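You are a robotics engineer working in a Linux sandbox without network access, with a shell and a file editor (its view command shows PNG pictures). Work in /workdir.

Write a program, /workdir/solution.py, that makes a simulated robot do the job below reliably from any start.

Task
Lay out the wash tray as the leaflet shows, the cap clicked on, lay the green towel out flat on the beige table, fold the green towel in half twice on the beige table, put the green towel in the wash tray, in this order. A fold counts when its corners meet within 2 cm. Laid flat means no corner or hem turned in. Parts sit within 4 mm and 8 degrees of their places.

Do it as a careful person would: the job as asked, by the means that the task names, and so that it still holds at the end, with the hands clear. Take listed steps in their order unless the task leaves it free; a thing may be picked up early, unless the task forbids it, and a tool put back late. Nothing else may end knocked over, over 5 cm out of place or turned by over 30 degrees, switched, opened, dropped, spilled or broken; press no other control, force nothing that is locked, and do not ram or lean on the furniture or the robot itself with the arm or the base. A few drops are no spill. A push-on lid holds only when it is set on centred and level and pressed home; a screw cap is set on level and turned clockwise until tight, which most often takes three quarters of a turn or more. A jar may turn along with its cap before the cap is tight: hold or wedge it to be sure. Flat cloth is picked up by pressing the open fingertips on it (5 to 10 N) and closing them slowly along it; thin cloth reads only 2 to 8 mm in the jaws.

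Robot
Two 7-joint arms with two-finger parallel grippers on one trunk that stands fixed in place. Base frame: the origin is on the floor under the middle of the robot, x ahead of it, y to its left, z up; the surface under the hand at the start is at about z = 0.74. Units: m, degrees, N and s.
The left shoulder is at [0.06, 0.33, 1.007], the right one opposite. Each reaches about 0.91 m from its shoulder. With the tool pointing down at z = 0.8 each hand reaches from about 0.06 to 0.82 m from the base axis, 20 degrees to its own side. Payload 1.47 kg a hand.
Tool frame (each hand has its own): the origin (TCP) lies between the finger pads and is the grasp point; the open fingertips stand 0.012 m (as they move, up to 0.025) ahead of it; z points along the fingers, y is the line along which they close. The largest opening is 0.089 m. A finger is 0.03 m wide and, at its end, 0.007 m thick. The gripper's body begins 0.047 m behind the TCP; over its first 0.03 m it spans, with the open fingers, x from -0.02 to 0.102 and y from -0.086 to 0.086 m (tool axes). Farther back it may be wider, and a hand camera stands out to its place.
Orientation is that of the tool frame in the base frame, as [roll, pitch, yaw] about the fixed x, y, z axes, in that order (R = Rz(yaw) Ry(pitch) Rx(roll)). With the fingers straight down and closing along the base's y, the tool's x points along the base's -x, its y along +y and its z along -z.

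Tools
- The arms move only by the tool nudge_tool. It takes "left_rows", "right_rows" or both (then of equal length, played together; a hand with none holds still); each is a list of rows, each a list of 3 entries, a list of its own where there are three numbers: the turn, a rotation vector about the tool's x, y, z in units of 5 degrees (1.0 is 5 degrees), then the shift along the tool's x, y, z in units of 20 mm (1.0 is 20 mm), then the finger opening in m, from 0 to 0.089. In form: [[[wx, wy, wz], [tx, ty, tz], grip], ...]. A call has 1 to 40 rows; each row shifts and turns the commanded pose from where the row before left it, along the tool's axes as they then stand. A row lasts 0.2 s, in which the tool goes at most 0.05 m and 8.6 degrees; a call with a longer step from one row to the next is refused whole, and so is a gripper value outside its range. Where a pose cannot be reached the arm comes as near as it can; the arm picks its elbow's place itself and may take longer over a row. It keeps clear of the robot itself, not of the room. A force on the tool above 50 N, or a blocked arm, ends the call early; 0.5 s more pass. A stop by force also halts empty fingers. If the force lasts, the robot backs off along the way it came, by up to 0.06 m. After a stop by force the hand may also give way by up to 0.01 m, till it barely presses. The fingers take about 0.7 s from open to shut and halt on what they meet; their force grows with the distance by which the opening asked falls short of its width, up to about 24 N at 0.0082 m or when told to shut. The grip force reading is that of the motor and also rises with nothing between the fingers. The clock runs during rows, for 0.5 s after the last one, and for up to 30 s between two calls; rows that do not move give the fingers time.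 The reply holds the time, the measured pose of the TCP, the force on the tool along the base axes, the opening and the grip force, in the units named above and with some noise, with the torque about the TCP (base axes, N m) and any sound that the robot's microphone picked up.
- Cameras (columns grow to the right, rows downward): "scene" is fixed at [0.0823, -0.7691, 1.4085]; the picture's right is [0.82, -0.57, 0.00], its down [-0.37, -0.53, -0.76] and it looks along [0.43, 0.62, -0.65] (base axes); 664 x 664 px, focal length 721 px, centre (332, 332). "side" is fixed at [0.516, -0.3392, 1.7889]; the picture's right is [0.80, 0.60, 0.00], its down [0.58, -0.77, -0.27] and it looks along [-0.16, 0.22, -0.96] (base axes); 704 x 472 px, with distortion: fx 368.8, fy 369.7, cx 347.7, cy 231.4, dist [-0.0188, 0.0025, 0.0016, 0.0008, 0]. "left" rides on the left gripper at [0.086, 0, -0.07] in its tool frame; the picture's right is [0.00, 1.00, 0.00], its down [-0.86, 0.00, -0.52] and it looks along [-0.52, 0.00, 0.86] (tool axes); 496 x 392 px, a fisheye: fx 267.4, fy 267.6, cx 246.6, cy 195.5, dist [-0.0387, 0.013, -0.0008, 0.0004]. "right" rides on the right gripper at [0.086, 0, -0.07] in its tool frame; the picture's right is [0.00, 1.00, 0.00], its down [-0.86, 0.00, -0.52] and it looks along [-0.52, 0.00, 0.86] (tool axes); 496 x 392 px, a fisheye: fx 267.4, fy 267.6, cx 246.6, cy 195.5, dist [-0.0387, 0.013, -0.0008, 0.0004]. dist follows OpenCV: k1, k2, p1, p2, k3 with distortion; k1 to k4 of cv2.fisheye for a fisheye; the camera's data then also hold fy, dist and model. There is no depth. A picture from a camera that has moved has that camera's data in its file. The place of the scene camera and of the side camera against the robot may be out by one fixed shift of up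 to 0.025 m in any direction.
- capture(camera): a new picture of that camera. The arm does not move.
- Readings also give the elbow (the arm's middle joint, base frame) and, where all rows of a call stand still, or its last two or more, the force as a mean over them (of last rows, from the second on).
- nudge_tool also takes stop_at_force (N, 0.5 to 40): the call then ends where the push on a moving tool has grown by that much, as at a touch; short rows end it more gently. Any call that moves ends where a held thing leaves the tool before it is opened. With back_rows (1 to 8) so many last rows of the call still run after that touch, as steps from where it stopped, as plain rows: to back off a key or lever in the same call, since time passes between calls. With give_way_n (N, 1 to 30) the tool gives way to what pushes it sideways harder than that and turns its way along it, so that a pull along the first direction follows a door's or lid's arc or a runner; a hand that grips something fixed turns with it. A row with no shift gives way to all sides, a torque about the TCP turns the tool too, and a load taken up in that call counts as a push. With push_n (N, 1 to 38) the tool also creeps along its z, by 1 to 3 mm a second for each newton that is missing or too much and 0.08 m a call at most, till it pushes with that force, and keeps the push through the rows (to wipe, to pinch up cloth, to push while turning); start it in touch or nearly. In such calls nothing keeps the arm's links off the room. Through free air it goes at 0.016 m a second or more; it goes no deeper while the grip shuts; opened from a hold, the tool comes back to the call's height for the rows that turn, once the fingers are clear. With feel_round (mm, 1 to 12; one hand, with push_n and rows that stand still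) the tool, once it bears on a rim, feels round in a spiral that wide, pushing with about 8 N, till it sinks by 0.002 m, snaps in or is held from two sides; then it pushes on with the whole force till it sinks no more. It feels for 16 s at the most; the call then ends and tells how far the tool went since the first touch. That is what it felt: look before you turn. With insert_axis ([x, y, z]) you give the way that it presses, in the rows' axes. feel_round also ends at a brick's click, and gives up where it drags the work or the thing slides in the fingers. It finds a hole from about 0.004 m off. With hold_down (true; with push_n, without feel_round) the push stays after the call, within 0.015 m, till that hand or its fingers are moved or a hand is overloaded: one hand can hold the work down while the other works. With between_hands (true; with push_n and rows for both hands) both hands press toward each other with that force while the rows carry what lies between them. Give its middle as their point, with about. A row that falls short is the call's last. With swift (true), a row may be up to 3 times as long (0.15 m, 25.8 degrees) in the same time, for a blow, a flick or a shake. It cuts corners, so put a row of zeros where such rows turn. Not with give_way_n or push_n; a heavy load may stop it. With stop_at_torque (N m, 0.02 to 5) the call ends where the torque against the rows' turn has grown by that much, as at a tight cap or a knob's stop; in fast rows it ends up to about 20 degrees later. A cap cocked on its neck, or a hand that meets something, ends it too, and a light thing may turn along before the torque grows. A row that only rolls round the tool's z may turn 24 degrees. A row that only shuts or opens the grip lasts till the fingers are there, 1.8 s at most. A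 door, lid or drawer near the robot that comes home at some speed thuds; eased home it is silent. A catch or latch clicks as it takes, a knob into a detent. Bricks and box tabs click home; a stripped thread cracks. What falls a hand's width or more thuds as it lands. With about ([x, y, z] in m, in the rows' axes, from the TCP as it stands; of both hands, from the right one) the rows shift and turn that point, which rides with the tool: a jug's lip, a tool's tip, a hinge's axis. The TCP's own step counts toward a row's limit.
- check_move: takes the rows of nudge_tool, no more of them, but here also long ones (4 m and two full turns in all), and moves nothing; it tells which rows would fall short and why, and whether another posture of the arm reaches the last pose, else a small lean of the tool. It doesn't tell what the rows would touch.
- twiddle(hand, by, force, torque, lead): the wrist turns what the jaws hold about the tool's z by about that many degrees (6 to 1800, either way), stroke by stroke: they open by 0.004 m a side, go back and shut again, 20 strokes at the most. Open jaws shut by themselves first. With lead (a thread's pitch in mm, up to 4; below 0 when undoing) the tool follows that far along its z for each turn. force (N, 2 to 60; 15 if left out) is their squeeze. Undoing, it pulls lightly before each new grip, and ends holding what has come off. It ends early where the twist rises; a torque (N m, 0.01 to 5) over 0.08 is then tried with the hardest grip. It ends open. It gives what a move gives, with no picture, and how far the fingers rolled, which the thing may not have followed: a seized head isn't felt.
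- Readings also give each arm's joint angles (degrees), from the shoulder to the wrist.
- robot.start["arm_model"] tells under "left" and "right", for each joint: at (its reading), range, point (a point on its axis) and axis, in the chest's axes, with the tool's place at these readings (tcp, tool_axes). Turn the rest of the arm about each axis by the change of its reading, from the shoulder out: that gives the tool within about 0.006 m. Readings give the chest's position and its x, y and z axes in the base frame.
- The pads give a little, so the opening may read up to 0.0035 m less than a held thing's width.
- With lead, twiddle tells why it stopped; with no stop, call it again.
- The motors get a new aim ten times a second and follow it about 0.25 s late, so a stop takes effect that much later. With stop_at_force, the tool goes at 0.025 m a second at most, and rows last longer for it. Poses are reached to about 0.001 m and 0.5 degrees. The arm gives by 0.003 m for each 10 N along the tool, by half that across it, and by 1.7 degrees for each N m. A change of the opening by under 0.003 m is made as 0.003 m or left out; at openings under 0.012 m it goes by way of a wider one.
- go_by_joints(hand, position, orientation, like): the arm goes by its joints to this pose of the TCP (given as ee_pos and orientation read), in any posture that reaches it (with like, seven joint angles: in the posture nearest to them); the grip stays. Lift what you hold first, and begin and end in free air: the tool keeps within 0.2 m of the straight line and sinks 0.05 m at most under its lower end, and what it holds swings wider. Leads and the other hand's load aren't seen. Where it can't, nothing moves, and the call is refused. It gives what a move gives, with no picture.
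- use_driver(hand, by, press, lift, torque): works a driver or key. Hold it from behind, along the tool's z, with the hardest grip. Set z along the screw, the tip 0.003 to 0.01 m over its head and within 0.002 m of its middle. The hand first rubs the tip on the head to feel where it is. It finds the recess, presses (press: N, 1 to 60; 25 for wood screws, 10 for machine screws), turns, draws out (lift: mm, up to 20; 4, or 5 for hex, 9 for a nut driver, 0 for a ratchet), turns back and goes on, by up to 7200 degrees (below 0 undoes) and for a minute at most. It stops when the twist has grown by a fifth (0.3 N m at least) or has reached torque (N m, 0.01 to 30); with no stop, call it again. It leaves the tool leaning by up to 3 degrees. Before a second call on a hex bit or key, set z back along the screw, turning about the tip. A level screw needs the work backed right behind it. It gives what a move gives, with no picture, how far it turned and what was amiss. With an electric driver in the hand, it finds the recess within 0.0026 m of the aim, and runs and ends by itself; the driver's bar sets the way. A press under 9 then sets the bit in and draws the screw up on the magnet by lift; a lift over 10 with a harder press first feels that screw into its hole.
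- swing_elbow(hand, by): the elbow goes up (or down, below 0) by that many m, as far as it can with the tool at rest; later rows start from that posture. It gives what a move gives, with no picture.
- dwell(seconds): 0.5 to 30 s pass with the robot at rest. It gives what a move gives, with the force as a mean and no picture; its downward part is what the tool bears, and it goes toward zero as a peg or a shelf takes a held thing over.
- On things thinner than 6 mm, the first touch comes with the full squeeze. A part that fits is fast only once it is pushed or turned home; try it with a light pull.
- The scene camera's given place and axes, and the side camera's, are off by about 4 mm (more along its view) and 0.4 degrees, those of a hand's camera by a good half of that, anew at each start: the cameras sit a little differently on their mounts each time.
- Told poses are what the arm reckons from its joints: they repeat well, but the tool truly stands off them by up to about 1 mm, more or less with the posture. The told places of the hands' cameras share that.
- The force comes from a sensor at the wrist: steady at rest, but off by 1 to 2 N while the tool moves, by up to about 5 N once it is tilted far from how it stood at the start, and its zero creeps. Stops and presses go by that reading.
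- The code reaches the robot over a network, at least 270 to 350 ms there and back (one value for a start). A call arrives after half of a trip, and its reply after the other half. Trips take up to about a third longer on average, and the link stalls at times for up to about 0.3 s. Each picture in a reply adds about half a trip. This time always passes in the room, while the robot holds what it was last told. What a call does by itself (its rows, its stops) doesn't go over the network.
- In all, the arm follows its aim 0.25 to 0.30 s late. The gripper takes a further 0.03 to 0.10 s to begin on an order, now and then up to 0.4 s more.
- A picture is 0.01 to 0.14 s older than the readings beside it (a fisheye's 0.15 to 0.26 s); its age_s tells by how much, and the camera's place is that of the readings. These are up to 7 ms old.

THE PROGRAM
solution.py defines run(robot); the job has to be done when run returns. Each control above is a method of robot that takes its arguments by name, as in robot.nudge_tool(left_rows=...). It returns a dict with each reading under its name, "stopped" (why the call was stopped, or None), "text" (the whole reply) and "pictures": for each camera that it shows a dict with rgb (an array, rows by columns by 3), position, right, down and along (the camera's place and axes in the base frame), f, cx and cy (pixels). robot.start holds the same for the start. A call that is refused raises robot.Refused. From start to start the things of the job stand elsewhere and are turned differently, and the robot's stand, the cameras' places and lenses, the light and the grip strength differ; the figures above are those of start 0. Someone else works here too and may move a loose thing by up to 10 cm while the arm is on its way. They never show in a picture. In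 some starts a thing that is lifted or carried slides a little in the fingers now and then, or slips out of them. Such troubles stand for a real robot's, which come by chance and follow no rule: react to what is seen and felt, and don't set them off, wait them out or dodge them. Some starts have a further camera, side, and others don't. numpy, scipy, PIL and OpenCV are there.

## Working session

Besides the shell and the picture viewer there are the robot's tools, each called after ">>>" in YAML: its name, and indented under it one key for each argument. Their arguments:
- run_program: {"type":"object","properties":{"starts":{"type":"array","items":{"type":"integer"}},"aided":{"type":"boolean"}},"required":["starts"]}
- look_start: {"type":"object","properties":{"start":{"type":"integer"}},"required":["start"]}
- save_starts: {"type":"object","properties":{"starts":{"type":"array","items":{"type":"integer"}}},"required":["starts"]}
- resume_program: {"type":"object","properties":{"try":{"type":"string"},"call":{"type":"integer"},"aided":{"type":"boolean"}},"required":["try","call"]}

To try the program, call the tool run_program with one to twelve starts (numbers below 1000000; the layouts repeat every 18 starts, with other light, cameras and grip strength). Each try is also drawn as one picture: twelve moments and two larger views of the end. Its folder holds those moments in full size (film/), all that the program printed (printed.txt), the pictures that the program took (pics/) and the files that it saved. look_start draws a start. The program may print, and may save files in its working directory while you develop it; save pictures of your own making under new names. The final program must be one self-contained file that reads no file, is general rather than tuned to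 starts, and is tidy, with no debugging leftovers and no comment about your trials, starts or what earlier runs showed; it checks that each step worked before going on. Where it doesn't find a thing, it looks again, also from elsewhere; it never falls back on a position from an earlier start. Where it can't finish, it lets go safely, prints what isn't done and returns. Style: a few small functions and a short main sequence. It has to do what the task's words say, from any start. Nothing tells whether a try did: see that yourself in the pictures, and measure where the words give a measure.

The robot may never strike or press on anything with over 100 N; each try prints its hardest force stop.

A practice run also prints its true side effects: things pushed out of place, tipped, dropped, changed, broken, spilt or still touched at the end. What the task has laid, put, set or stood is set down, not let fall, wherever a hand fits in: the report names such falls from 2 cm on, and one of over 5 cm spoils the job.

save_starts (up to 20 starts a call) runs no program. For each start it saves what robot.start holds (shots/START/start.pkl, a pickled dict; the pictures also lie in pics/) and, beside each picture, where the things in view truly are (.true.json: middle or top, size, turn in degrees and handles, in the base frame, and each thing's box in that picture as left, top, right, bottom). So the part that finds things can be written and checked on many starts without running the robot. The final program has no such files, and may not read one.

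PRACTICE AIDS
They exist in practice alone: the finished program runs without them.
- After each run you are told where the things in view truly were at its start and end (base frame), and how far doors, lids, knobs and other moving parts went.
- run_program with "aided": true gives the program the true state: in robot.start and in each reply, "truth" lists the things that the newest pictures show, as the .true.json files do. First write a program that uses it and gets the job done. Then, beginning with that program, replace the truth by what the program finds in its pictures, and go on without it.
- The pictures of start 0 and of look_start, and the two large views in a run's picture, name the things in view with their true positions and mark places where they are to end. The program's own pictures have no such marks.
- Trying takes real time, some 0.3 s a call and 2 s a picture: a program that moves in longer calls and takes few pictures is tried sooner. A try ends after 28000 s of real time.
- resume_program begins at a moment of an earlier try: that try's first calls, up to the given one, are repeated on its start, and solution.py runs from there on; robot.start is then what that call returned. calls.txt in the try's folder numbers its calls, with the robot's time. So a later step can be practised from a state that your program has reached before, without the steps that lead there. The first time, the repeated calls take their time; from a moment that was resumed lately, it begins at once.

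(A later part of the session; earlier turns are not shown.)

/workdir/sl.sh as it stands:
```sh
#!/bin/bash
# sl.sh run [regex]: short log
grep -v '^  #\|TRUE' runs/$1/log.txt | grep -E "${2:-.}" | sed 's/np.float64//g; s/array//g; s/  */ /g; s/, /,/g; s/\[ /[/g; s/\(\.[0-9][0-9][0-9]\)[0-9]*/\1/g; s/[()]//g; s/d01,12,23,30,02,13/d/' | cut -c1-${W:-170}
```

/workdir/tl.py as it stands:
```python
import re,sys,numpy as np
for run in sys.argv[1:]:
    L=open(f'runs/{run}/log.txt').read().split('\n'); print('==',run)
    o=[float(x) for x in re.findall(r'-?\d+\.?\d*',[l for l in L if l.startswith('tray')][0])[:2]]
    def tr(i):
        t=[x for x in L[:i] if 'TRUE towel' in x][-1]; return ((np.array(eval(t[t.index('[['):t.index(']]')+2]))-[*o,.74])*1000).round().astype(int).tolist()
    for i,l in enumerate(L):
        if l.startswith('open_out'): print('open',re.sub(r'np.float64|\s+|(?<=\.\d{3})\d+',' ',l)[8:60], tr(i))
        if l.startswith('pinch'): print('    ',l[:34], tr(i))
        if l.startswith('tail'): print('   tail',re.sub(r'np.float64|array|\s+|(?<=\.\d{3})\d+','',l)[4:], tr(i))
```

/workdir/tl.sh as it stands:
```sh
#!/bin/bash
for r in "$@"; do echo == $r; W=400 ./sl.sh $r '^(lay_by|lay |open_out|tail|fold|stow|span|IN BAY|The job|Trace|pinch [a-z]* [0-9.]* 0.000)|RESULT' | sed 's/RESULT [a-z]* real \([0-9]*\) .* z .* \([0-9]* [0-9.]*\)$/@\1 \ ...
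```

View /workdir/runs/019_start22/film.png

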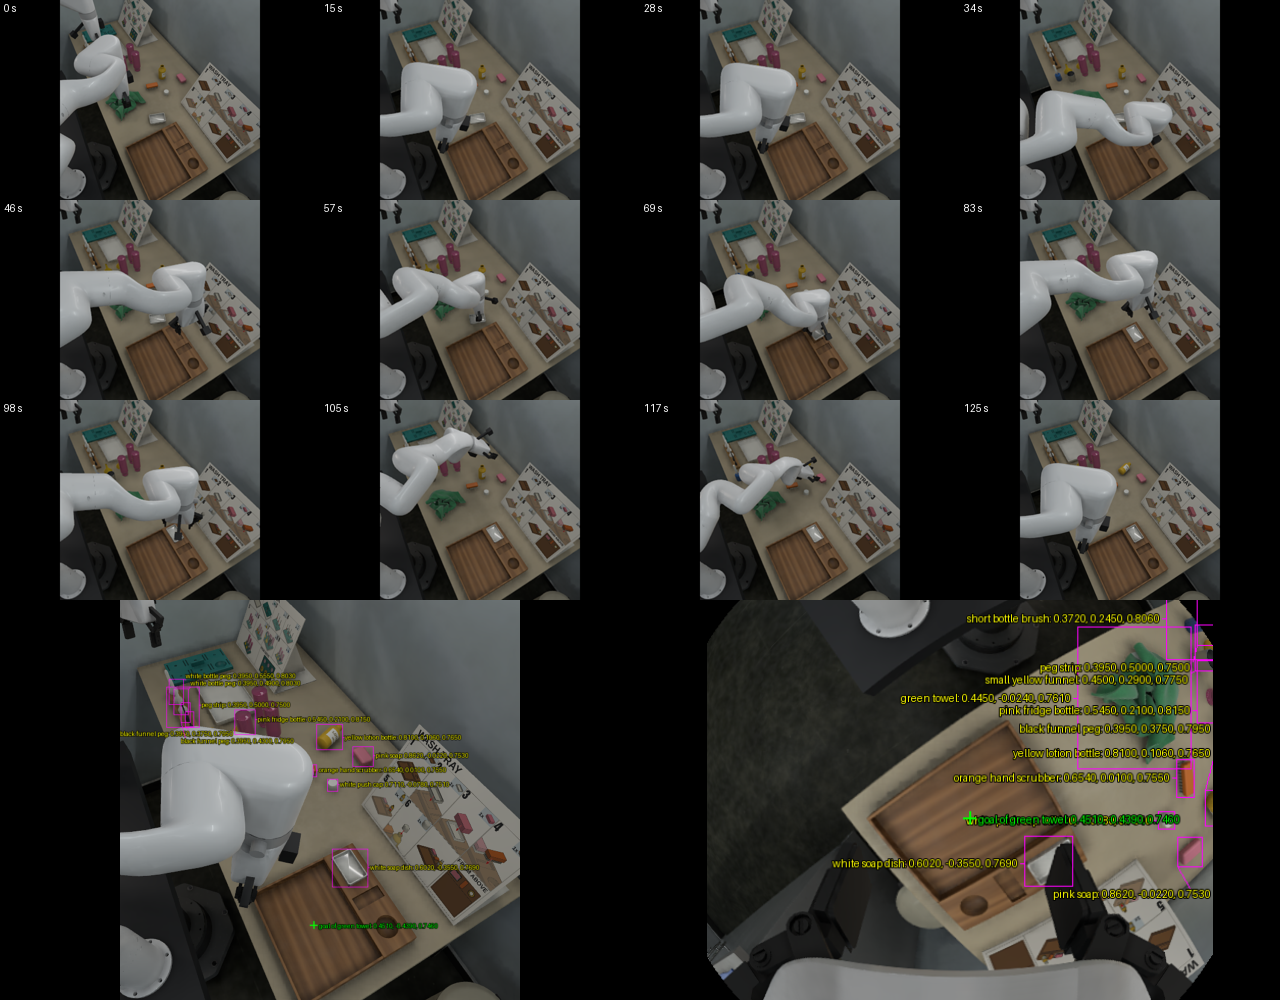

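```bash
cd /workdir && ls runs/018_start0 | grep -v '^cap' ; grep -n -A12 'def trail_path' src_017/towel.py; grep -n -A12 'def trail_path' runs/018_start0/*.py; ./tl.sh 018_start{0,1,5,7,10,13}
```

```text
calls.txt
film
film.png
log.txt
pics
printed.txt
solution.py
start.pkl
191:    def trail_path(self, hand, tip, yaw):
192-        """Poses that lift a pinched tip till the towel hangs free, and trail it out toward the hand's own side."""
193-        side, x = SIDE[hand], self.near + 0.04
194-        spin = wrap(side * 90 - tip.out)
195-        start, end = np.array([x, self.middle - side * 0.15]), np.array([x, self.middle + side * 0.19])
196-        return [(at(place, height), down(yaw + share * spin, lean, -side * 90)) for place, height, share, lean in (
197-            (tip.end, 0.15, 0, 0), (0.7 * tip.end + 0.3 * start, 0.27, 0.33, 0), (0.4 * tip.end + 0.6 * start, 0.36, 0.67, 20),
198-            (start, 0.44, 1, 38), (start, 0.52, 1, 48), ((start + end) / 2, 0.35, 1, 24), (end, 0.2, 1, 0))]
199-
200-    def open_out(self, outline):
201-        """Trails the towel out by a tip, takes its tail, which is a corner, and lays it out between the two."""
202-        bench = self.bench
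203-        for tip, hand in itertools.product(sorted(outline.tips, key=lambda tip: tip.angle + 80 * self.was_held(tip)), SIDE):
1127:    def trail_path(self, hand, tip, yaw):
1128-        """Poses that lift a pinched tip till the towel hangs free, and trail it out toward the hand's own side."""
1129-        side, x = SIDE[hand], self.near + 0.04
1130-        spin = wrap(side * 90 - tip.out)
1131-        start, end = np.array([x, self.middle - side * 0.15]), np.array([x, self.middle + side * 0.19])
1132-        return [(at(place, height), down(yaw + share * spin, lean, -side * 90)) for place, height, share, lean in (
1133-            (tip.end, 0.15, 0, 0), (0.7 * tip.end + 0.3 * start, 0.27, 0.33, 0), (0.4 * tip.end + 0.6 * start, 0.36, 0.67, 20),
1134-            (start, 0.44, 1, 38), (start, 0.52, 1, 48), ((start + end) / 2, 0.35, 1, 24), (end, 0.2, 1, 0))]
1135-
1136-    def open_out(self, outline):
1137-        """Trails the towel out by a tip, takes its tail, which is a corner, and lays it out between the two."""
1138-        bench = self.bench
1139-
== 018_start0

759 75 .23 | oo left [-.082 .314] 73 0,-93 | tail [-.045,.278],85,-101,1,.286 | 
999 64 .37 | oo left [-.038 .278] 87 0,-99 | tail [-.032,.206],87,-81,1,.358 | span .459 | lay 1 .39 | 
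1256 26 .51 | lay_by [[.116,.142],[-.056,.503]] [104,-1.0,115] | 
1401 32 .52 | oo left [-.093 .295] 92 0,-170 | tail [-.066,.324],82,-88,1,.239 | 
1576 77 .26 | oo left [-.100 .329] 84 0,-128 | tail [-.006,.298],66,-76,1,.272 | 
1777 60 .3 | oo left [-.007 .296] 70 35,-35 | tail [-.181,.280],87,-133,1,.306 | span .424 | lay 1 .39 | 
2055 45 .64 | oo left [-.127 .464] 88 0,165 | tail [-.022,.228 ],109,-88,-1,.338 | span .417 | lay -1 .39 | 
2466 67 .57 | lay_by [[-.054,.140],[.173,.474]] [113,1.0,55] | span .401 | lay 1.0 .39 | 
2661 28 .75 | lay_by [[.181,.190],[.154,.593]] [37,1.0,93] | span .355 | lay 1.0 .350 | 
2956 37 .83 | lay_by [[.165,.187],[.171,.585]] [30,1.0,89] | span .349 | lay 1.0 .344 | 
3209 36 .83 | lay_by [[-.036,.183 ],[-.091,.560]] [8.311,-1.0,98] | span .377 | lay -1.0 .372 | The job is not finished: dev time limit. | 
== 018_start1

798 76 .25 | oo left [-.111 .336] 74 0,-103 | tail [-.100,.284],90,-108,1,.280 | 
1044 58 .35 | oo left [-.099 .276] 89 0,-104 | tail [-.009,.265],85,-54,1,.305 | 
1263 53 .31 | oo left [-.010 .262] 86 35,-20 | tail [-.171,.288],85,-145,1,.292 | span .380 | lay 1 .375 | 
1555 44 .5 | lay_by [[.137 ,.189],[.119,.577]] [37,1.0,92] | span .385 | lay 1.0 .380 | 
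1715 37 .55 | lay_by [[.122,.136 ],[-.077,.448]] [98,-1.0,122] | span .372 | lay -1.0 .367 | 
1880 25 .83 | lay_by [[.095,.142],[.158,.534]] [24,1.0,80] | span .354 | lay 1.0 .349 | 
2046 14 .99 | fold {'right': 0,-95,'left': 0,84} | 
2209 22 .51 | fold {'left': 54,-181} | 
2342 41 .28 | stow 0,-181 | 
2457 46 .27 | IN BAY True | 
== 018_start5

679 80 .24 | oo left [-.065 .377 ] 72 0,-124 | tail [-.144,.297],87,-123,1,.271 | 
890 61 .37 | oo left [-.142 .302] 87 0,-128 | tail [-.016,.250],73,-61,1,.323 | span .423 | lay 1 .39 | 
1171 38 .53 | lay_by [[.105,.138],[-.113,.435]] [] | oo left [-.083 .260] 87 0,-163 | tail [-.032 ,.360],98,-63,-1,.213 | 
1386 80 .19 | oo right [-.061 .346 ] 98 0,-83 | tail [-.037,.441],70,98,1,.264 | 
1598 75 .29 | oo left [-.040 .445] 73 0,99 | tail [-.05 ,.282],74,-105,1,.284 | span .395 | lay 1 .39 | 
1858 29 .59 | oo left [-.125 .27 ] 93 0,-162 | tail [-.102,.282],91,-78,-1,.281 | 
2038 53 .31 | oo right [-.105 .278] 92 0,-78 | tail [-.035,.465],112,66,1,.287 | 
2229 49 .35 | oo left [-.036 .465] 110 0,63 | tail [-.053 ,.244],86,-96,1,.322 | span .458 | lay 1 .39 | 
2635 27 .56 | lay_by [[.077,.144],[-.139,.462]] [] | oo left [-.139 .462] 89 0,163 | tail [-.181,.256],75,-115,-1,.319 | 
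2862 46 .35 | oo left [-.177 .250] 71 0,-116 | tail [-.086,.236],97,-71,-1,.327 | span .415 | lay -1 .39 | 
3204 27 .57 | lay_by [[-.106,.145],[.113,.416]] [98,1.0,50] | span .318 | lay 1.0 .313 | The job is not finished: dev time limit. | 
== 018_start7

868 76 .25 | oo left [-.141 .346] 68 0,-108 | tail [-.088,.288],84,-100,1,.275 | 
1089 68 .33 | oo left [-.093 .292] 84 0,-107 | tail [-.139,.210],88,-117,1,.356 | span .443 | lay 1 .39 | 
1369 29 .55 | lay_by [[.113,.143],[-.113,.438]] [] | oo left [-.127 .276 ] 91 0,-164 | tail [-.123,.332],111,-121,1,.233 | 
1563 58 .29 | oo left [-.127 .342] 116 0,-137 | tail [-.154,.310],92,-141,1,.260 | 
1743 64 .28 | oo left [-.149 .301] 96 0,-119 | tail [-.037,.344],85,-59,1,.227 | 
1929 75 .27 | oo right [-.031 .345] 90 0,-63 | tail [-.111,.517],87,102,-1,.333 | span .458 | lay 1 .39 | 
2167 35 .52 | lay_by [[-.133,.29 ],[.081,.610]] [] | oo left [-.133 .29 ] 92 0,-166 | tail [-.045,.194],55,-85,1,.372 | span .458 | lay 1 .39 | 
2481 25 .52 | lay_by [[.079,.152],[-.102,.500]] [] | oo left [-.119 .28 ] 94 0,-163 | tail [-.044,.364],126,-67,-1,.205 | 
2712 80 .2 | oo left [-.125 .376 ] 75 0,-162 | tail [-.042,.248],84,-79,1,.320 | span .420 | lay 1 .39 | 
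3040 29 .56 | oo right [.076 .138] 58 62,-86 | tail [-.042,.513],89,70,1,.334 | span .459 | lay -1 .39 | The job is not finished: dev time limit. | 
== 018_start10

798 85 .21 | oo left [-.087 .346] 71 0,-113 | tail [-.113,.280],86,-109,1,.284 | 
1028 65 .35 | oo left [-.115 .281] 87 0,-109 | tail [-.028,.198],59,-76,1,.371 | span .458 | lay 1 .39 | 
1298 31 .57 | lay_by [[.091 ,.156],[-.129,.460]] [70,-1.0,125] | span .349 | lay -1.0 .344 | 
1552 8 .98 | fold {'right': 0,-90,'left': 15,89} | 
1710 20 .5 | fold {'left': 53,-176} | 
1795 45 .26 | stow 0,-176 | 
1879 49 .26 | IN BAY True | 
== 018_start13

661 73 .25 | oo left [-.141 .370] 66 0,-141 | tail [-.088,.288],89,-114,1,.276 | 
903 67 .37 | oo left [-.089 .292] 90 0,-115 | tail [-.072 ,.250],109,-124,1,.313 | 
1100 50 .39 | oo left [-.073 .247] 102 0,-126 | tail [.037,.314],71,-62,1,.270 | span .375 | lay 1 .370 | 
1434 27 .54 | lay_by [[.107 ,.144],[.130,.563]] [66,1.0,86] | span .407 | lay 1.0 .39 | 
1645 32 .55 | lay_by [[.130,.156 ],[-.064 ,.445]] [33,-1.0,123] | span .323 | lay -1.0 .318 | 
1818 36 .77 | lay_by [[-.080,.184],[-.084,.550]] [.618,-1.0,90] | span .348 | lay -1.0 .343 | 
1960 26 .93 | lay_by [[.136,.181],[.170,.574]] [19,1.0,85] | span .353 | lay 1.0 .348 | 
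2097 10 .99 | fold {'right': 0,-90,'left': 15,89} | 
2239 41 .46 | 
2242 41 .46 | lay_by [[-.097,.181],[-.08 ,.583]] [2.432,-1.0,87] | span .354 | lay -1.0 .349 | 
2456 40 .41 | lay_by [[.007,.166],[.009,.577]] [.259,1.0,89] | span .374 | lay 1.0 .369 | 
2665 23 .49 | oo left [.040 .166] 91 4.834,-131 | tail [.000,.288],85,-81,1,.283 | 
2891 64 .24 | oo right [.002 .280] 91 0,-81 | tail [.037 ,.461],91,45,-1,.296 | 
3133 64 .33 | oo left [.034 .472 ] 95 0,45 | tail [-.078 ,.314],95,-113,1,.249 | The job is not finished: dev time limit. | 
```

```bash
cd /workdir && cat tails2.py o3.py
```

```text
exec(open('lib.py').read())
ims=[]
for a in sys.argv[1:]:
    run,*k=a.split(':'); origin,mount=runinfo(run); L=open(f'runs/{run}/log.txt').read().split('\n'); out=[]
    for l in L:
        m=re.match(r'  #(\d+) capture (left|right)',l)
        if m: n=int(m.group(1))
        if l.startswith('tail'): out.append((n,l))
    for n,l in out[:int(k[0]) if k else 99]:
        v=vw(run,n); v.remount(mount if v.hand=='right' else np.zeros(6)); o=Outline(v,origin)
        im=towel_img(v,o,origin,0.0017,-0.22,0.12,0.12,0.6,text='%s #%d d%s'%(run[-7:],n,re.findall(r'\d\.\d\d\d',l)[-1])); ims.append(np.clip(im*1.3,0,255).astype(np.uint8))
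tile(ims,6,'v/b.png')
exec(open('lib.py').read())
# o3.py cols res run[:k0:k1]...
ims=[]
for a in sys.argv[3:]:
    run,*k=a.split(':'); origin,mount=runinfo(run)
    for n in result_caps(run)[slice(*[int(x) if x else None for x in k]) if k else slice(None)]:
        v=vw(run,n); v.remount(mount if v.hand=='right' else np.zeros(6)); t0=time.time(); o=Outline(v,origin)
        T=v.truth.get('green towel',{})
        ims.append(towel_img(v,o,origin,float(sys.argv[2]),text='%s #%d a%.2f c%.2f z%d'%(run[-7:],n,o.area/SHORT/LONG,o.creases().max() if o.tips else 0,(T.get('top_z',TABLE)-TABLE)*1000)))
tile(ims,int(sys.argv[1]),'v/a.png')
```

```bash
cd /workdir && python3 tails2.py 019_start20:3 019_start23:3 019_start24:3 019_start26:3 019_start27:3 018_start0:2 018_start7:1 && python3 tl.py 019_start20 019_start26 | cut -c1-200 | head -30
```

```text
== 019_start20
open  left [-0.039  0.318 ] 73.710  (0,  (-92.100 )) [[8, 413, 3], [-40, 316, 11], [-48, 510, 3], [113, 386, 4]]
     pinch left 0.04 0.0095 19.7 0.0305 [[10, 409, 3], [-43, 313, 8], [-48, 510, 3], [114, 386, 4]]
   tail (([-0.045,0.415]),(113.332),(-56.528),1,(0.155)) [[-87, 544, 90], [-67, 593, 223], [-64, 601, 3], [-119, 414, 3]]
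open  left [-0.123  0.511 ] 78.014  (0,  (132.645 )) [[7, 450, 19], [57, 492, 34], [0, 604, 3], [-117, 408, 3]]
     pinch left 0.04 0.0052 19.7 0.0330 [[7, 450, 20], [57, 492, 34], [0, 604, 3], [-118, 426, 3]]
   tail (([-0.079,0.400]),(86.258),(-84.608),1,(0.169)) [[-36, 588, 25], [-77, 397, 5], [-73, 563, 3], [-52, 635, 137]]
open  left [-0.143  0.459 ] 63.271  (0,  (169.661 )) [[97, 502, 3], [-73, 396, 4], [-15, 555, 3], [22, 540, 14]]
     pinch left 0.04 0.0085 13.4 0.0310 [[95, 502, 3], [-78, 404, 4], [-19, 553, 3], [18, 539, 15]]
   tail (([-0.09,0.366]),(96.009),(-94.308),1,(0.204)) [[-66, 504, 3], [-91, 578, 157], [-31, 559, 3], [-66, 396, 5]]
     pinch right 0.052 0.0 23.0 0.02459 [[-71, 790, 94], [-48, 822, 282], [6, 796, 95], [-78, 729, 3]]
     pinch right 0.068 0.0 22.9 0.02429 [[-71, 790, 94], [-48, 822, 282], [6, 796, 95], [-78, 729, 3]]
     pinch right 0.068 0.0 21.4 0.02470 [[-71, 790, 94], [-48, 822, 282], [6, 796, 95], [-78, 729, 3]]
open  left [0.094  0.431 ] 89.088  (35,  (-1.790 )) [[-71, 790, 94], [-48, 822, 282], [6, 796, 95], [-78, 729, 3]]
     pinch left 0.052 0.0085 14.1 0.036 [[-71, 790, 94], [-48, 822, 282], [6, 796, 95], [-78, 729, 3]]
   tail (([-0.067,0.430]),(90.018),(-103.239),1,(0.138)) [[-71, 790, 94], [-48, 822, 282], [6, 796, 95], [-78, 729, 3]]
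open  left [-0.067  0.457 ] 160.249  (0,  (-166.160 )) [[-71, 790, 94], [-48, 822, 282], [6, 796, 95], [-78, 729, 3]]
     pinch left 0.052 0.0088 25.4 0.038 [[-71, 790, 94], [-48, 822, 282], [6, 796, 95], [-78, 729, 3]]
   tail (([-0.042,0.518]),(95.597),(-54.420),-1,(0.056)) [[-71, 790, 94], [-48, 822, 282], [6, 796, 95], [-78, 729, 3]]
open  left [-0.113  0.559 ] 71.729  (0,  (148.606 )) [[-71, 790, 94], [-48, 822, 282], [6, 796, 95], [-78, 729, 3]]
     pinch weak 0.0072 9.0 [[-71, 790, 94], [-48, 822, 282], [6, 796, 95], [-78, 729, 3]]
     pinch left 0.04 0.0068 13.2 0.0311 [[-71, 790, 94], [-48, 822, 282], [6, 796, 95], [-78, 729, 3]]
   tail (([-0.055,0.334]),(88.601),(-87.766),1,(0.234)) [[-71, 790, 94], [-48, 822, 282], [6, 796, 95], [-78, 729, 3]]
     pinch right 0.052 0.0 22.4 0.02470 [[-72, 723, 4], [-128, 629, 3], [-48, 812, 177], [-37, 796, 291]]
     pinch right 0.068 0.0 23.5 0.02439 [[-72, 723, 4], [-128, 629, 3], [-49, 812, 177], [-37, 796, 291]]
     pinch right 0.068 0.0 0.1 0.024599 [[-72, 723, 3], [-128, 629, 3], [-48, 812, 177], [-37, 796, 291]]
open  left [-0.063  0.358 ] 99.640  (0,  (-124.003 )) [[-72, 723, 3], [-128, 629, 3], [-48, 812, 177], [-37, 796, 291]]
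     pinch weak 0.0068 8.1 [[-72, 723, 3], [-128, 629, 3], [-48, 812, 177], [-37, 796, 291]]
     pinch left 0.052 0.0065 8.3 0.0312 [[-72, 723, 3], [-128, 629, 3], [-48, 812, 177], [-37, 796, 291]]
   tail (([0.012,0.407]),(94.739),(-77.011),1,(0.180)) [[-72, 723, 3], [-128, 629, 3], [-48, 812, 177], [-37, 796, 291]]
```

View /workdir/v/b.png

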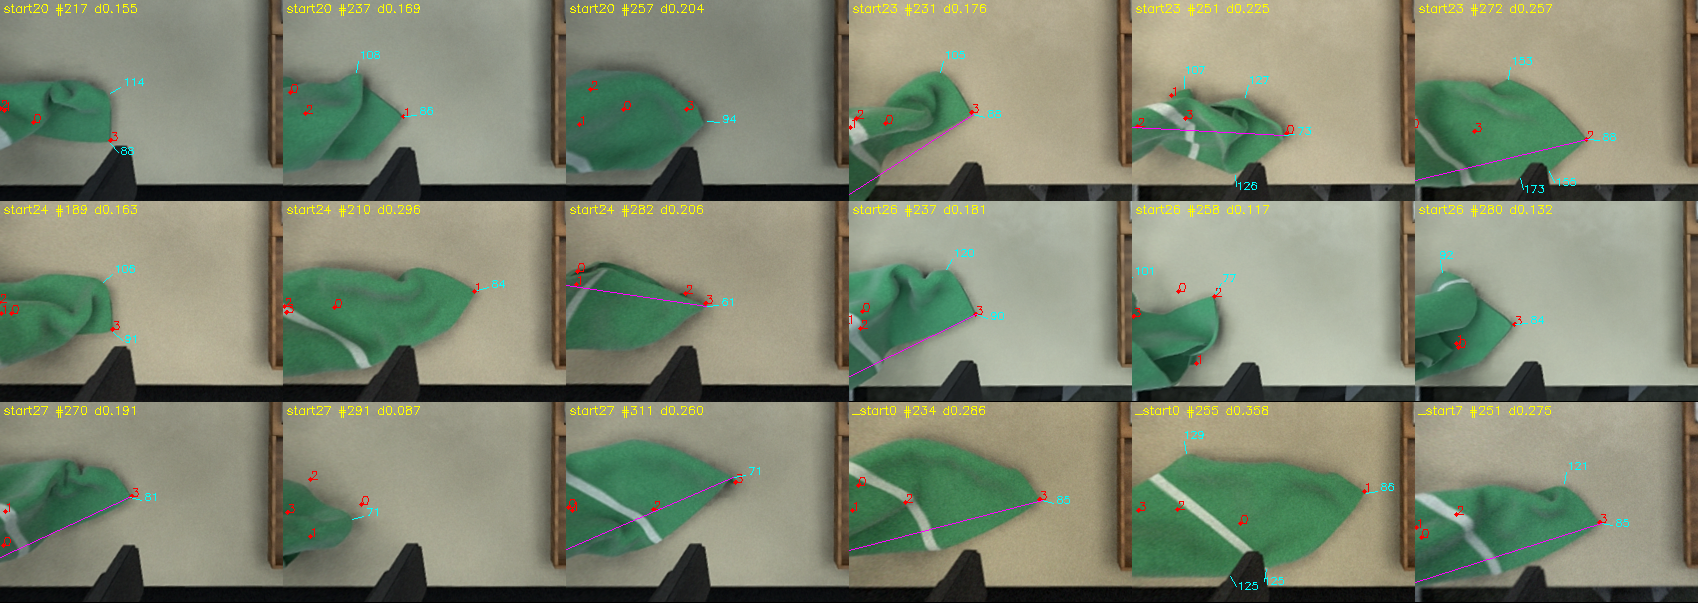

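```bash
cd /workdir && for r in 23 24 27; do echo == $r; W=260 ./sl.sh 019_start$r | awk '/^fold/{c=14} c>0{print; c--}' | grep -v '^corners [02]\|SEEN' | head -48; done
```

```text
== 23
fold {'right': 0,-90.737,'left': 0,89.262}
pinch weak 0.006 9.0
pinch right 0.046 0.004 19.2 0.029
pinch left 0.046 0.004 28.4 0.029
 PINCHED [[107,569,2],[-121,567,3],[-120,176,3],[109,179,4]] top 21 {'l': [107,553,29],'r': [109,197,29]}
 ARC [[-89,574,15],[-121,568,3],[-122,177,3],[-84,179,20]] top 37 {'l': [-90,557,43],'r': [-85,197,45]}
RESULT see real 1995 [[-129,566],[-121,566],[-123,177],[-123,183]] z [19,3,3,23] d [17,389,20,383,389,383] 25 0.52
corners 1 1 [[0.141,0.142],[0.397,0.419 ],0.533] [81,2,84,5,89,2,81,5]
corners 1 1 [[0.141,0.142],[0.397,0.419 ],0.533] [81,2,84,5,89,2,81,5]
fold {'left': None}
RESULT see real 2015 [[-129,566],[-121,566],[-123,177],[-123,183]] z [19,3,3,23] d [17,389,20,383,389,383] 25 0.52
corners 1 1 [[0.140,0.144],[0.396,0.416],0.534] [84,3,86,3,89,3,83,5]
fold {'left': None}
RESULT see real 2039 [[-129,566],[-121,566],[-123,177],[-123,183]] z [19,3,3,23] d [17,389,20,383,389,383] 25 0.52
corners 1 1 [[0.139,0.145 ],[0.396,0.417],0.531] [83,2,83,3,87,2,84,5]
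fold {'left': None}
RESULT see real 2064 [[-129,566],[-121,566],[-123,177],[-123,183]] z [19,3,3,23] d [17,389,20,383,389,383] 25 0.52
corners 1 1 [[0.139,0.143],[0.397,0.417],0.533] [83,1,84,3,88,2,84,5]
RESULT see real 2067 [[-129,566],[-121,566],[-123,177],[-123,183]] z [19,3,3,23] d [17,389,20,383,389,383] 25 0.52
open_out left [0.010 0.169] 83.585 76.440,-14.712
pinch left 0.052 0.011 27.9 0.031
tail [-0.036 ,0.425],81.282,-47.838,-1,0.155
RESULT see real 2241 [[-58,404],[-89,411],[71,453],[94,399]] z [3,3,3,4] d [31,165,58,152,137,183] 50 0.28
open_out left [-0.202 0.438] 98.546 0,-145.913
== 24
fold {'right': 0,-90.408,'left': 35.502,89.591}
pinch right 0.046 0.004 28.2 0.028
pinch weak 0.006 7.5
pinch left 0.046 0.004 27.8 0.028
 PINCHED [[144,200,2],[-86,191,3],[-88,588,3],[155,587,3]] top 20 {'l': [137,552,28],'r': [144,217,28]}
 ARC [[-52,201,18],[-88,192,3],[-94,586,3],[-44,589,14]] top 33 {'l': [-62,553,43],'r': [-54,219,44]}
RESULT see real 1289 [[-105,205],[-96,196],[-92,586],[-60,582]] z [19,3,3,40] d [20,390,49,380,381,389] 41 0.48
corners 1 -3 [[0.114,0.142],[0.398,0.416],0.511] [72,9,87,5,93,1,81,3]
RESULT see real 1293 [[-105,205],[-96,196],[-92,586],[-60,582]] z [19,3,3,40] d [20,390,49,380,381,389] 41 0.48
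open_out left [0.027 0.184] 83.094 35,-16.932
pinch left 0.052 0.007 27.6 0.031
fold {'right': 0,-90.525,'left': 30.0,89.474}
pinch right 0.046 0.005 27.8 0.028
pinch left 0.046 0.004 27.8 0.028
 PINCHED [[-96,189,7],[134,204,2],[119,580,11],[-112,585,6]] top 25 {'l': [115,544,28],'r': [125,220,29]}
 ARC [[-96,189,7],[-49,204,17],[-79,586,26],[-116,584,6]] top 39 {'l': [-81,551,44],'r': [-60,218,46]}
RESULT see real 2300 [[-108,191],[-129,202],[-120,584],[-113,583]] z [3,12,24,5] d [25,382,20,392,393,381] 24 0.51
corners 1 -1 [[0.144,0.153],[0.395,0.418 ],0.538] [86,3,82,4,83,5,79,6]
corners 1 -1 [[0.144,0.153],[0.395,0.418 ],0.538] [86,3,82,4,83,5,79,6]
fold {'left': 5.143,-180.642}
pinch left 0.052 0.008 14.5 0.029
 PINCHED [[-100,215,4],[-121,214,35],[-120,581,23],[-113,581,5]] top 38 {'l': [-69,227,29]}
 ARC [[-98,535,31],[-122,561,63],[-125,591,19],[-114,590,5]] top 66 {'l': [-66,549,55]}
RESULT see real 2424 [[-119,625],[-128,641],[-128,617],[-115,615]] z [44,37,10,3] d [19,36,14,42,36,44] 56 0.26
stow 0,-177.547
pinch right 0.072 0.017 24.6 0.034
 PINCHED [[-119,628,43],[-128,643,37],[-129,619,10],[-115,618,3]] top 55 {'r': [-63,494,34]}
RESULT bay real 2523 [[-117,111],[-122,125],[-117,93],[-106,93]] z [29,9,13,9] d [24,32,11,29,24,35] 39 0.28
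== 27
fold {'right': 0,-91.030,'left': 20.706,88.969}
pinch right 0.046 0.004 28.2 0.028
pinch left 0.046 0.004 27.8 0.028
 PINCHED [[-113,579,4],[116,576,2],[112,183,3],[-114,182,14]] top 19 {'l': [116,553,28],'r': [112,205,29]}
 ARC [[-116,577,3],[-84,582,16],[-82,185,19],[-116,183,14]] top 34 {'l': [-85,558,43],'r': [-82,207,44]}
RESULT see real 1925 [[-112,578],[-127,579],[-125,186],[-118,182]] z [3,17,17,9] d [20,393,11,396,392,397] 21 0.52
corners 1 0 [[0.141,0.143],[0.408,0.418],0.551] [86,3,85,4,88,3,84,6]
corners 1 0 [[0.141,0.143],[0.408,0.418],0.551] [86,3,85,4,88,3,84,6]
fold {'left': 75.485,-179.789}
pinch left 0.052 0.008 28.1 0.030
 PINCHED [[-112,573,3],[-128,573,18],[-121,205,27],[-113,198,15]] top 29 {'l': [-67,215,30]}
 ARC [[-114,582,3],[-130,582,17],[-123,537,55],[-115,528,45]] top 57 {'l': [-68,545,57]}
RESULT see real 2010 [[-114,582],[-131,583],[-127,594],[-122,580]] z [3,8,21,27] d [17,17,16,25,25,21] 50 0.26
stow 0,-178.359
pinch right 0.072 0.015 23.2 0.035
 PINCHED [[-112,589,3],[-128,590,8],[-124,600,20],[-119,587,26]] top 49 {'r': [-58,447,35]}
RESULT bay real 2118 [[-99,113],[-114,113],[-108,119],[-108,107]] z [9,14,22,31] d [15,11,14,24,16,19] 50 0.25
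```

```bash
cd /workdir && python3 o3.py 6 0.0022 019_start23:4:9 019_start24:2:11 019_start27:4:10; grep -n '"tail"' runs/018_start0/solution.py
```

```text
1156:            note("tail", tail and (tail.end - self.origin, tail.angle, tail.out, trail.stripe_slant(), np.linalg.norm(tail.end - held[-1][0][:2])))
```

View /workdir/v/a.png

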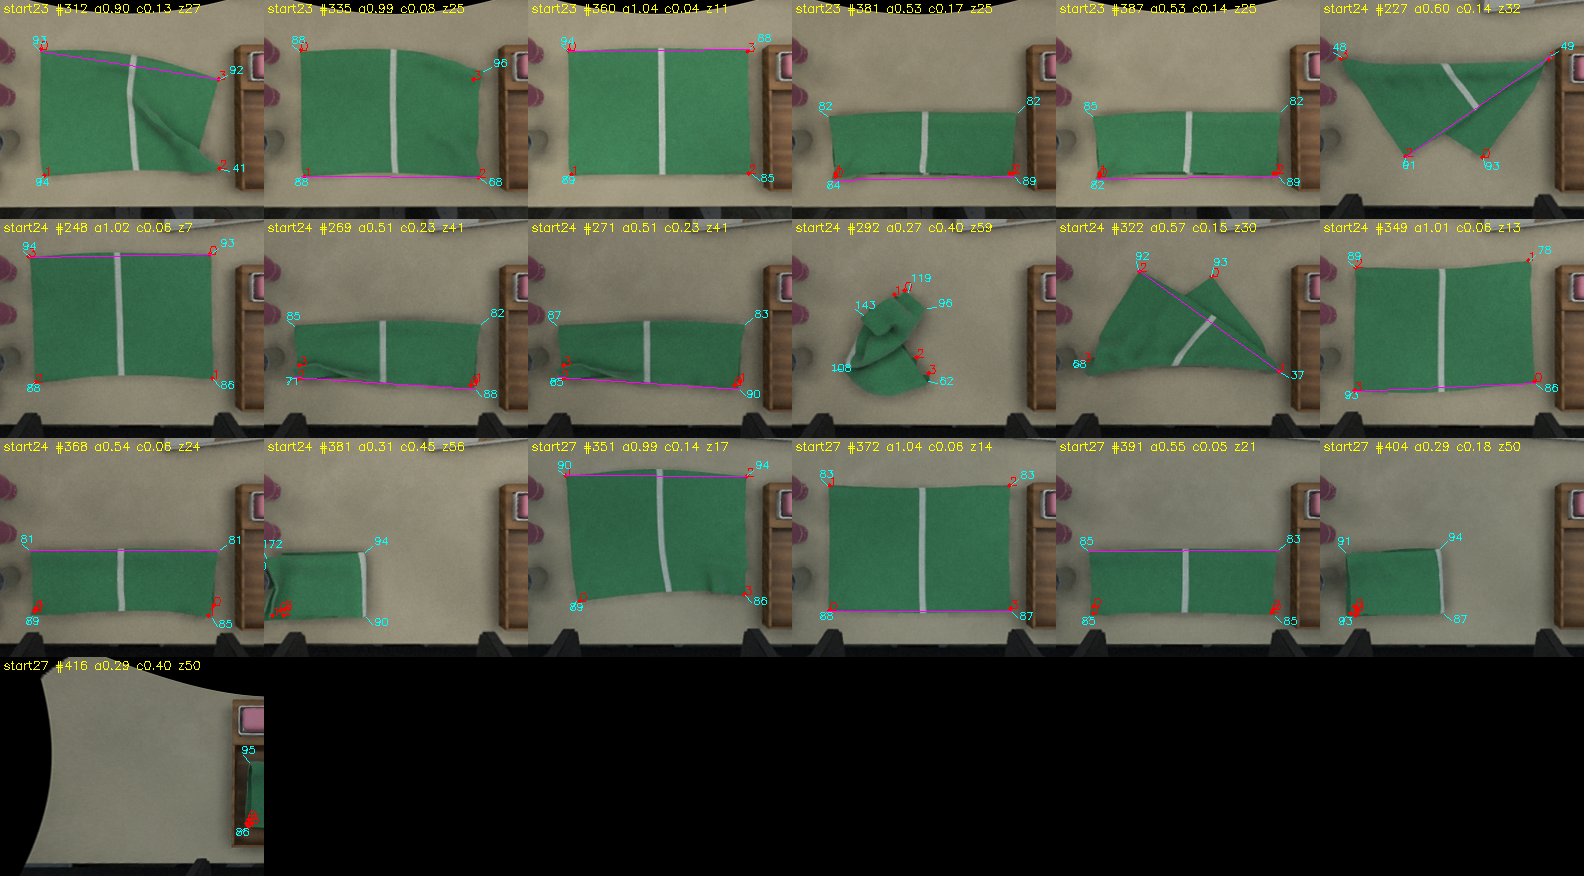

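```bash
cd /workdir && sed -n 1156,1158p runs/018_start0/solution.py; cat t12.py t11.py; grep -n 'capture' runs/019_start24/log.txt | tail -14;  grep -n 'capture' runs/019_start27/log.txt | tail -8
```

```text
            note("tail", tail and (tail.end - self.origin, tail.angle, tail.out, trail.stripe_slant(), np.linalg.norm(tail.end - held[-1][0][:2])))
            if tail and np.linalg.norm(tail.end - held[-1][0][:2]) > (0.32 if len(self.tails) < 2 else 0.25):
                spin, way = np.clip(wrap(SIDE[other] * 90 - tail.out), -45, 45), SIDE[hand] * trail.stripe_slant()
exec(open('lib.py').read())
ims=[]
for a in sys.argv[1:]:
    run,n=a.split(':'); origin,mount=runinfo(run); v=vw(run,int(n)); v.remount(mount)
    im=towel_img(v,None,origin,0.0008,-0.18,0.2,0.14,0.62,text=a); ims.append(np.clip(im*1.4,0,255).astype(np.uint8))
tile(ims,3,'v/c.png')
exec(open('lib.py').read())
ims=[]
for run in ('017_start2','017_start4','017_start12'):
    origin,mount=runinfo(run); ns=result_caps(run)[-2:]
    for n in ns:
        v=vw(run,n); v.remount(mount); C=np.array(v.truth['green towel']['own_corners'])
        p=v.pixels(C); c=p.mean(0).astype(int); R=55; S=4
        im=np.pad(v.rgb[:,:,::-1],((R,R),(R,R),(0,0)))[c[1]:c[1]+2*R,c[0]:c[0]+2*R]
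        im=cv2.resize(np.clip(im*1.5,0,255).astype(np.uint8),None,fx=S,fy=S,interpolation=cv2.INTER_CUBIC)
        for i,q in enumerate(p): cv2.circle(im,tuple(((q-c+R+0.5)*S).astype(int).tolist()),2,(0,0,255),-1)
        cv2.putText(im,'%s #%d'%(run,n),(3,12),0,0.4,(0,255,255),1); ims.append(im)
tile(ims[::2]+ims[1::2],3,'v/c.png')
332:  #210 capture right real 805 took 2.6
363:  #227 capture right real 943 took 2.4
406:  #248 capture right real 1122 took 2.4
447:  #269 capture right real 1289 took 2.4
453:  #271 capture right real 1294 took 2.5
475:  #282 capture right real 1403 took 3.9
492:  #292 capture right real 1489 took 3.4
513:  #303 capture right real 1635 took 3.8
549:  #322 capture right real 1897 took 2.1
604:  #349 capture right real 2162 took 1.9
640:  #368 capture right real 2301 took 1.8
667:  #381 capture right real 2424 took 1.6
692:  #393 capture right real 2523 took 1.8
698:  #394 capture scene real 2525 took 1.7
502:  #311 capture right real 1302 took 2.9
537:  #330 capture right real 1461 took 2.0
579:  #351 capture right real 1630 took 1.9
620:  #372 capture right real 1794 took 1.9
656:  #391 capture right real 1925 took 2.4
682:  #404 capture right real 2011 took 1.7
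707:  #416 capture right real 2118 took 1.5
713:  #417 capture scene real 2120 took 1.7
```

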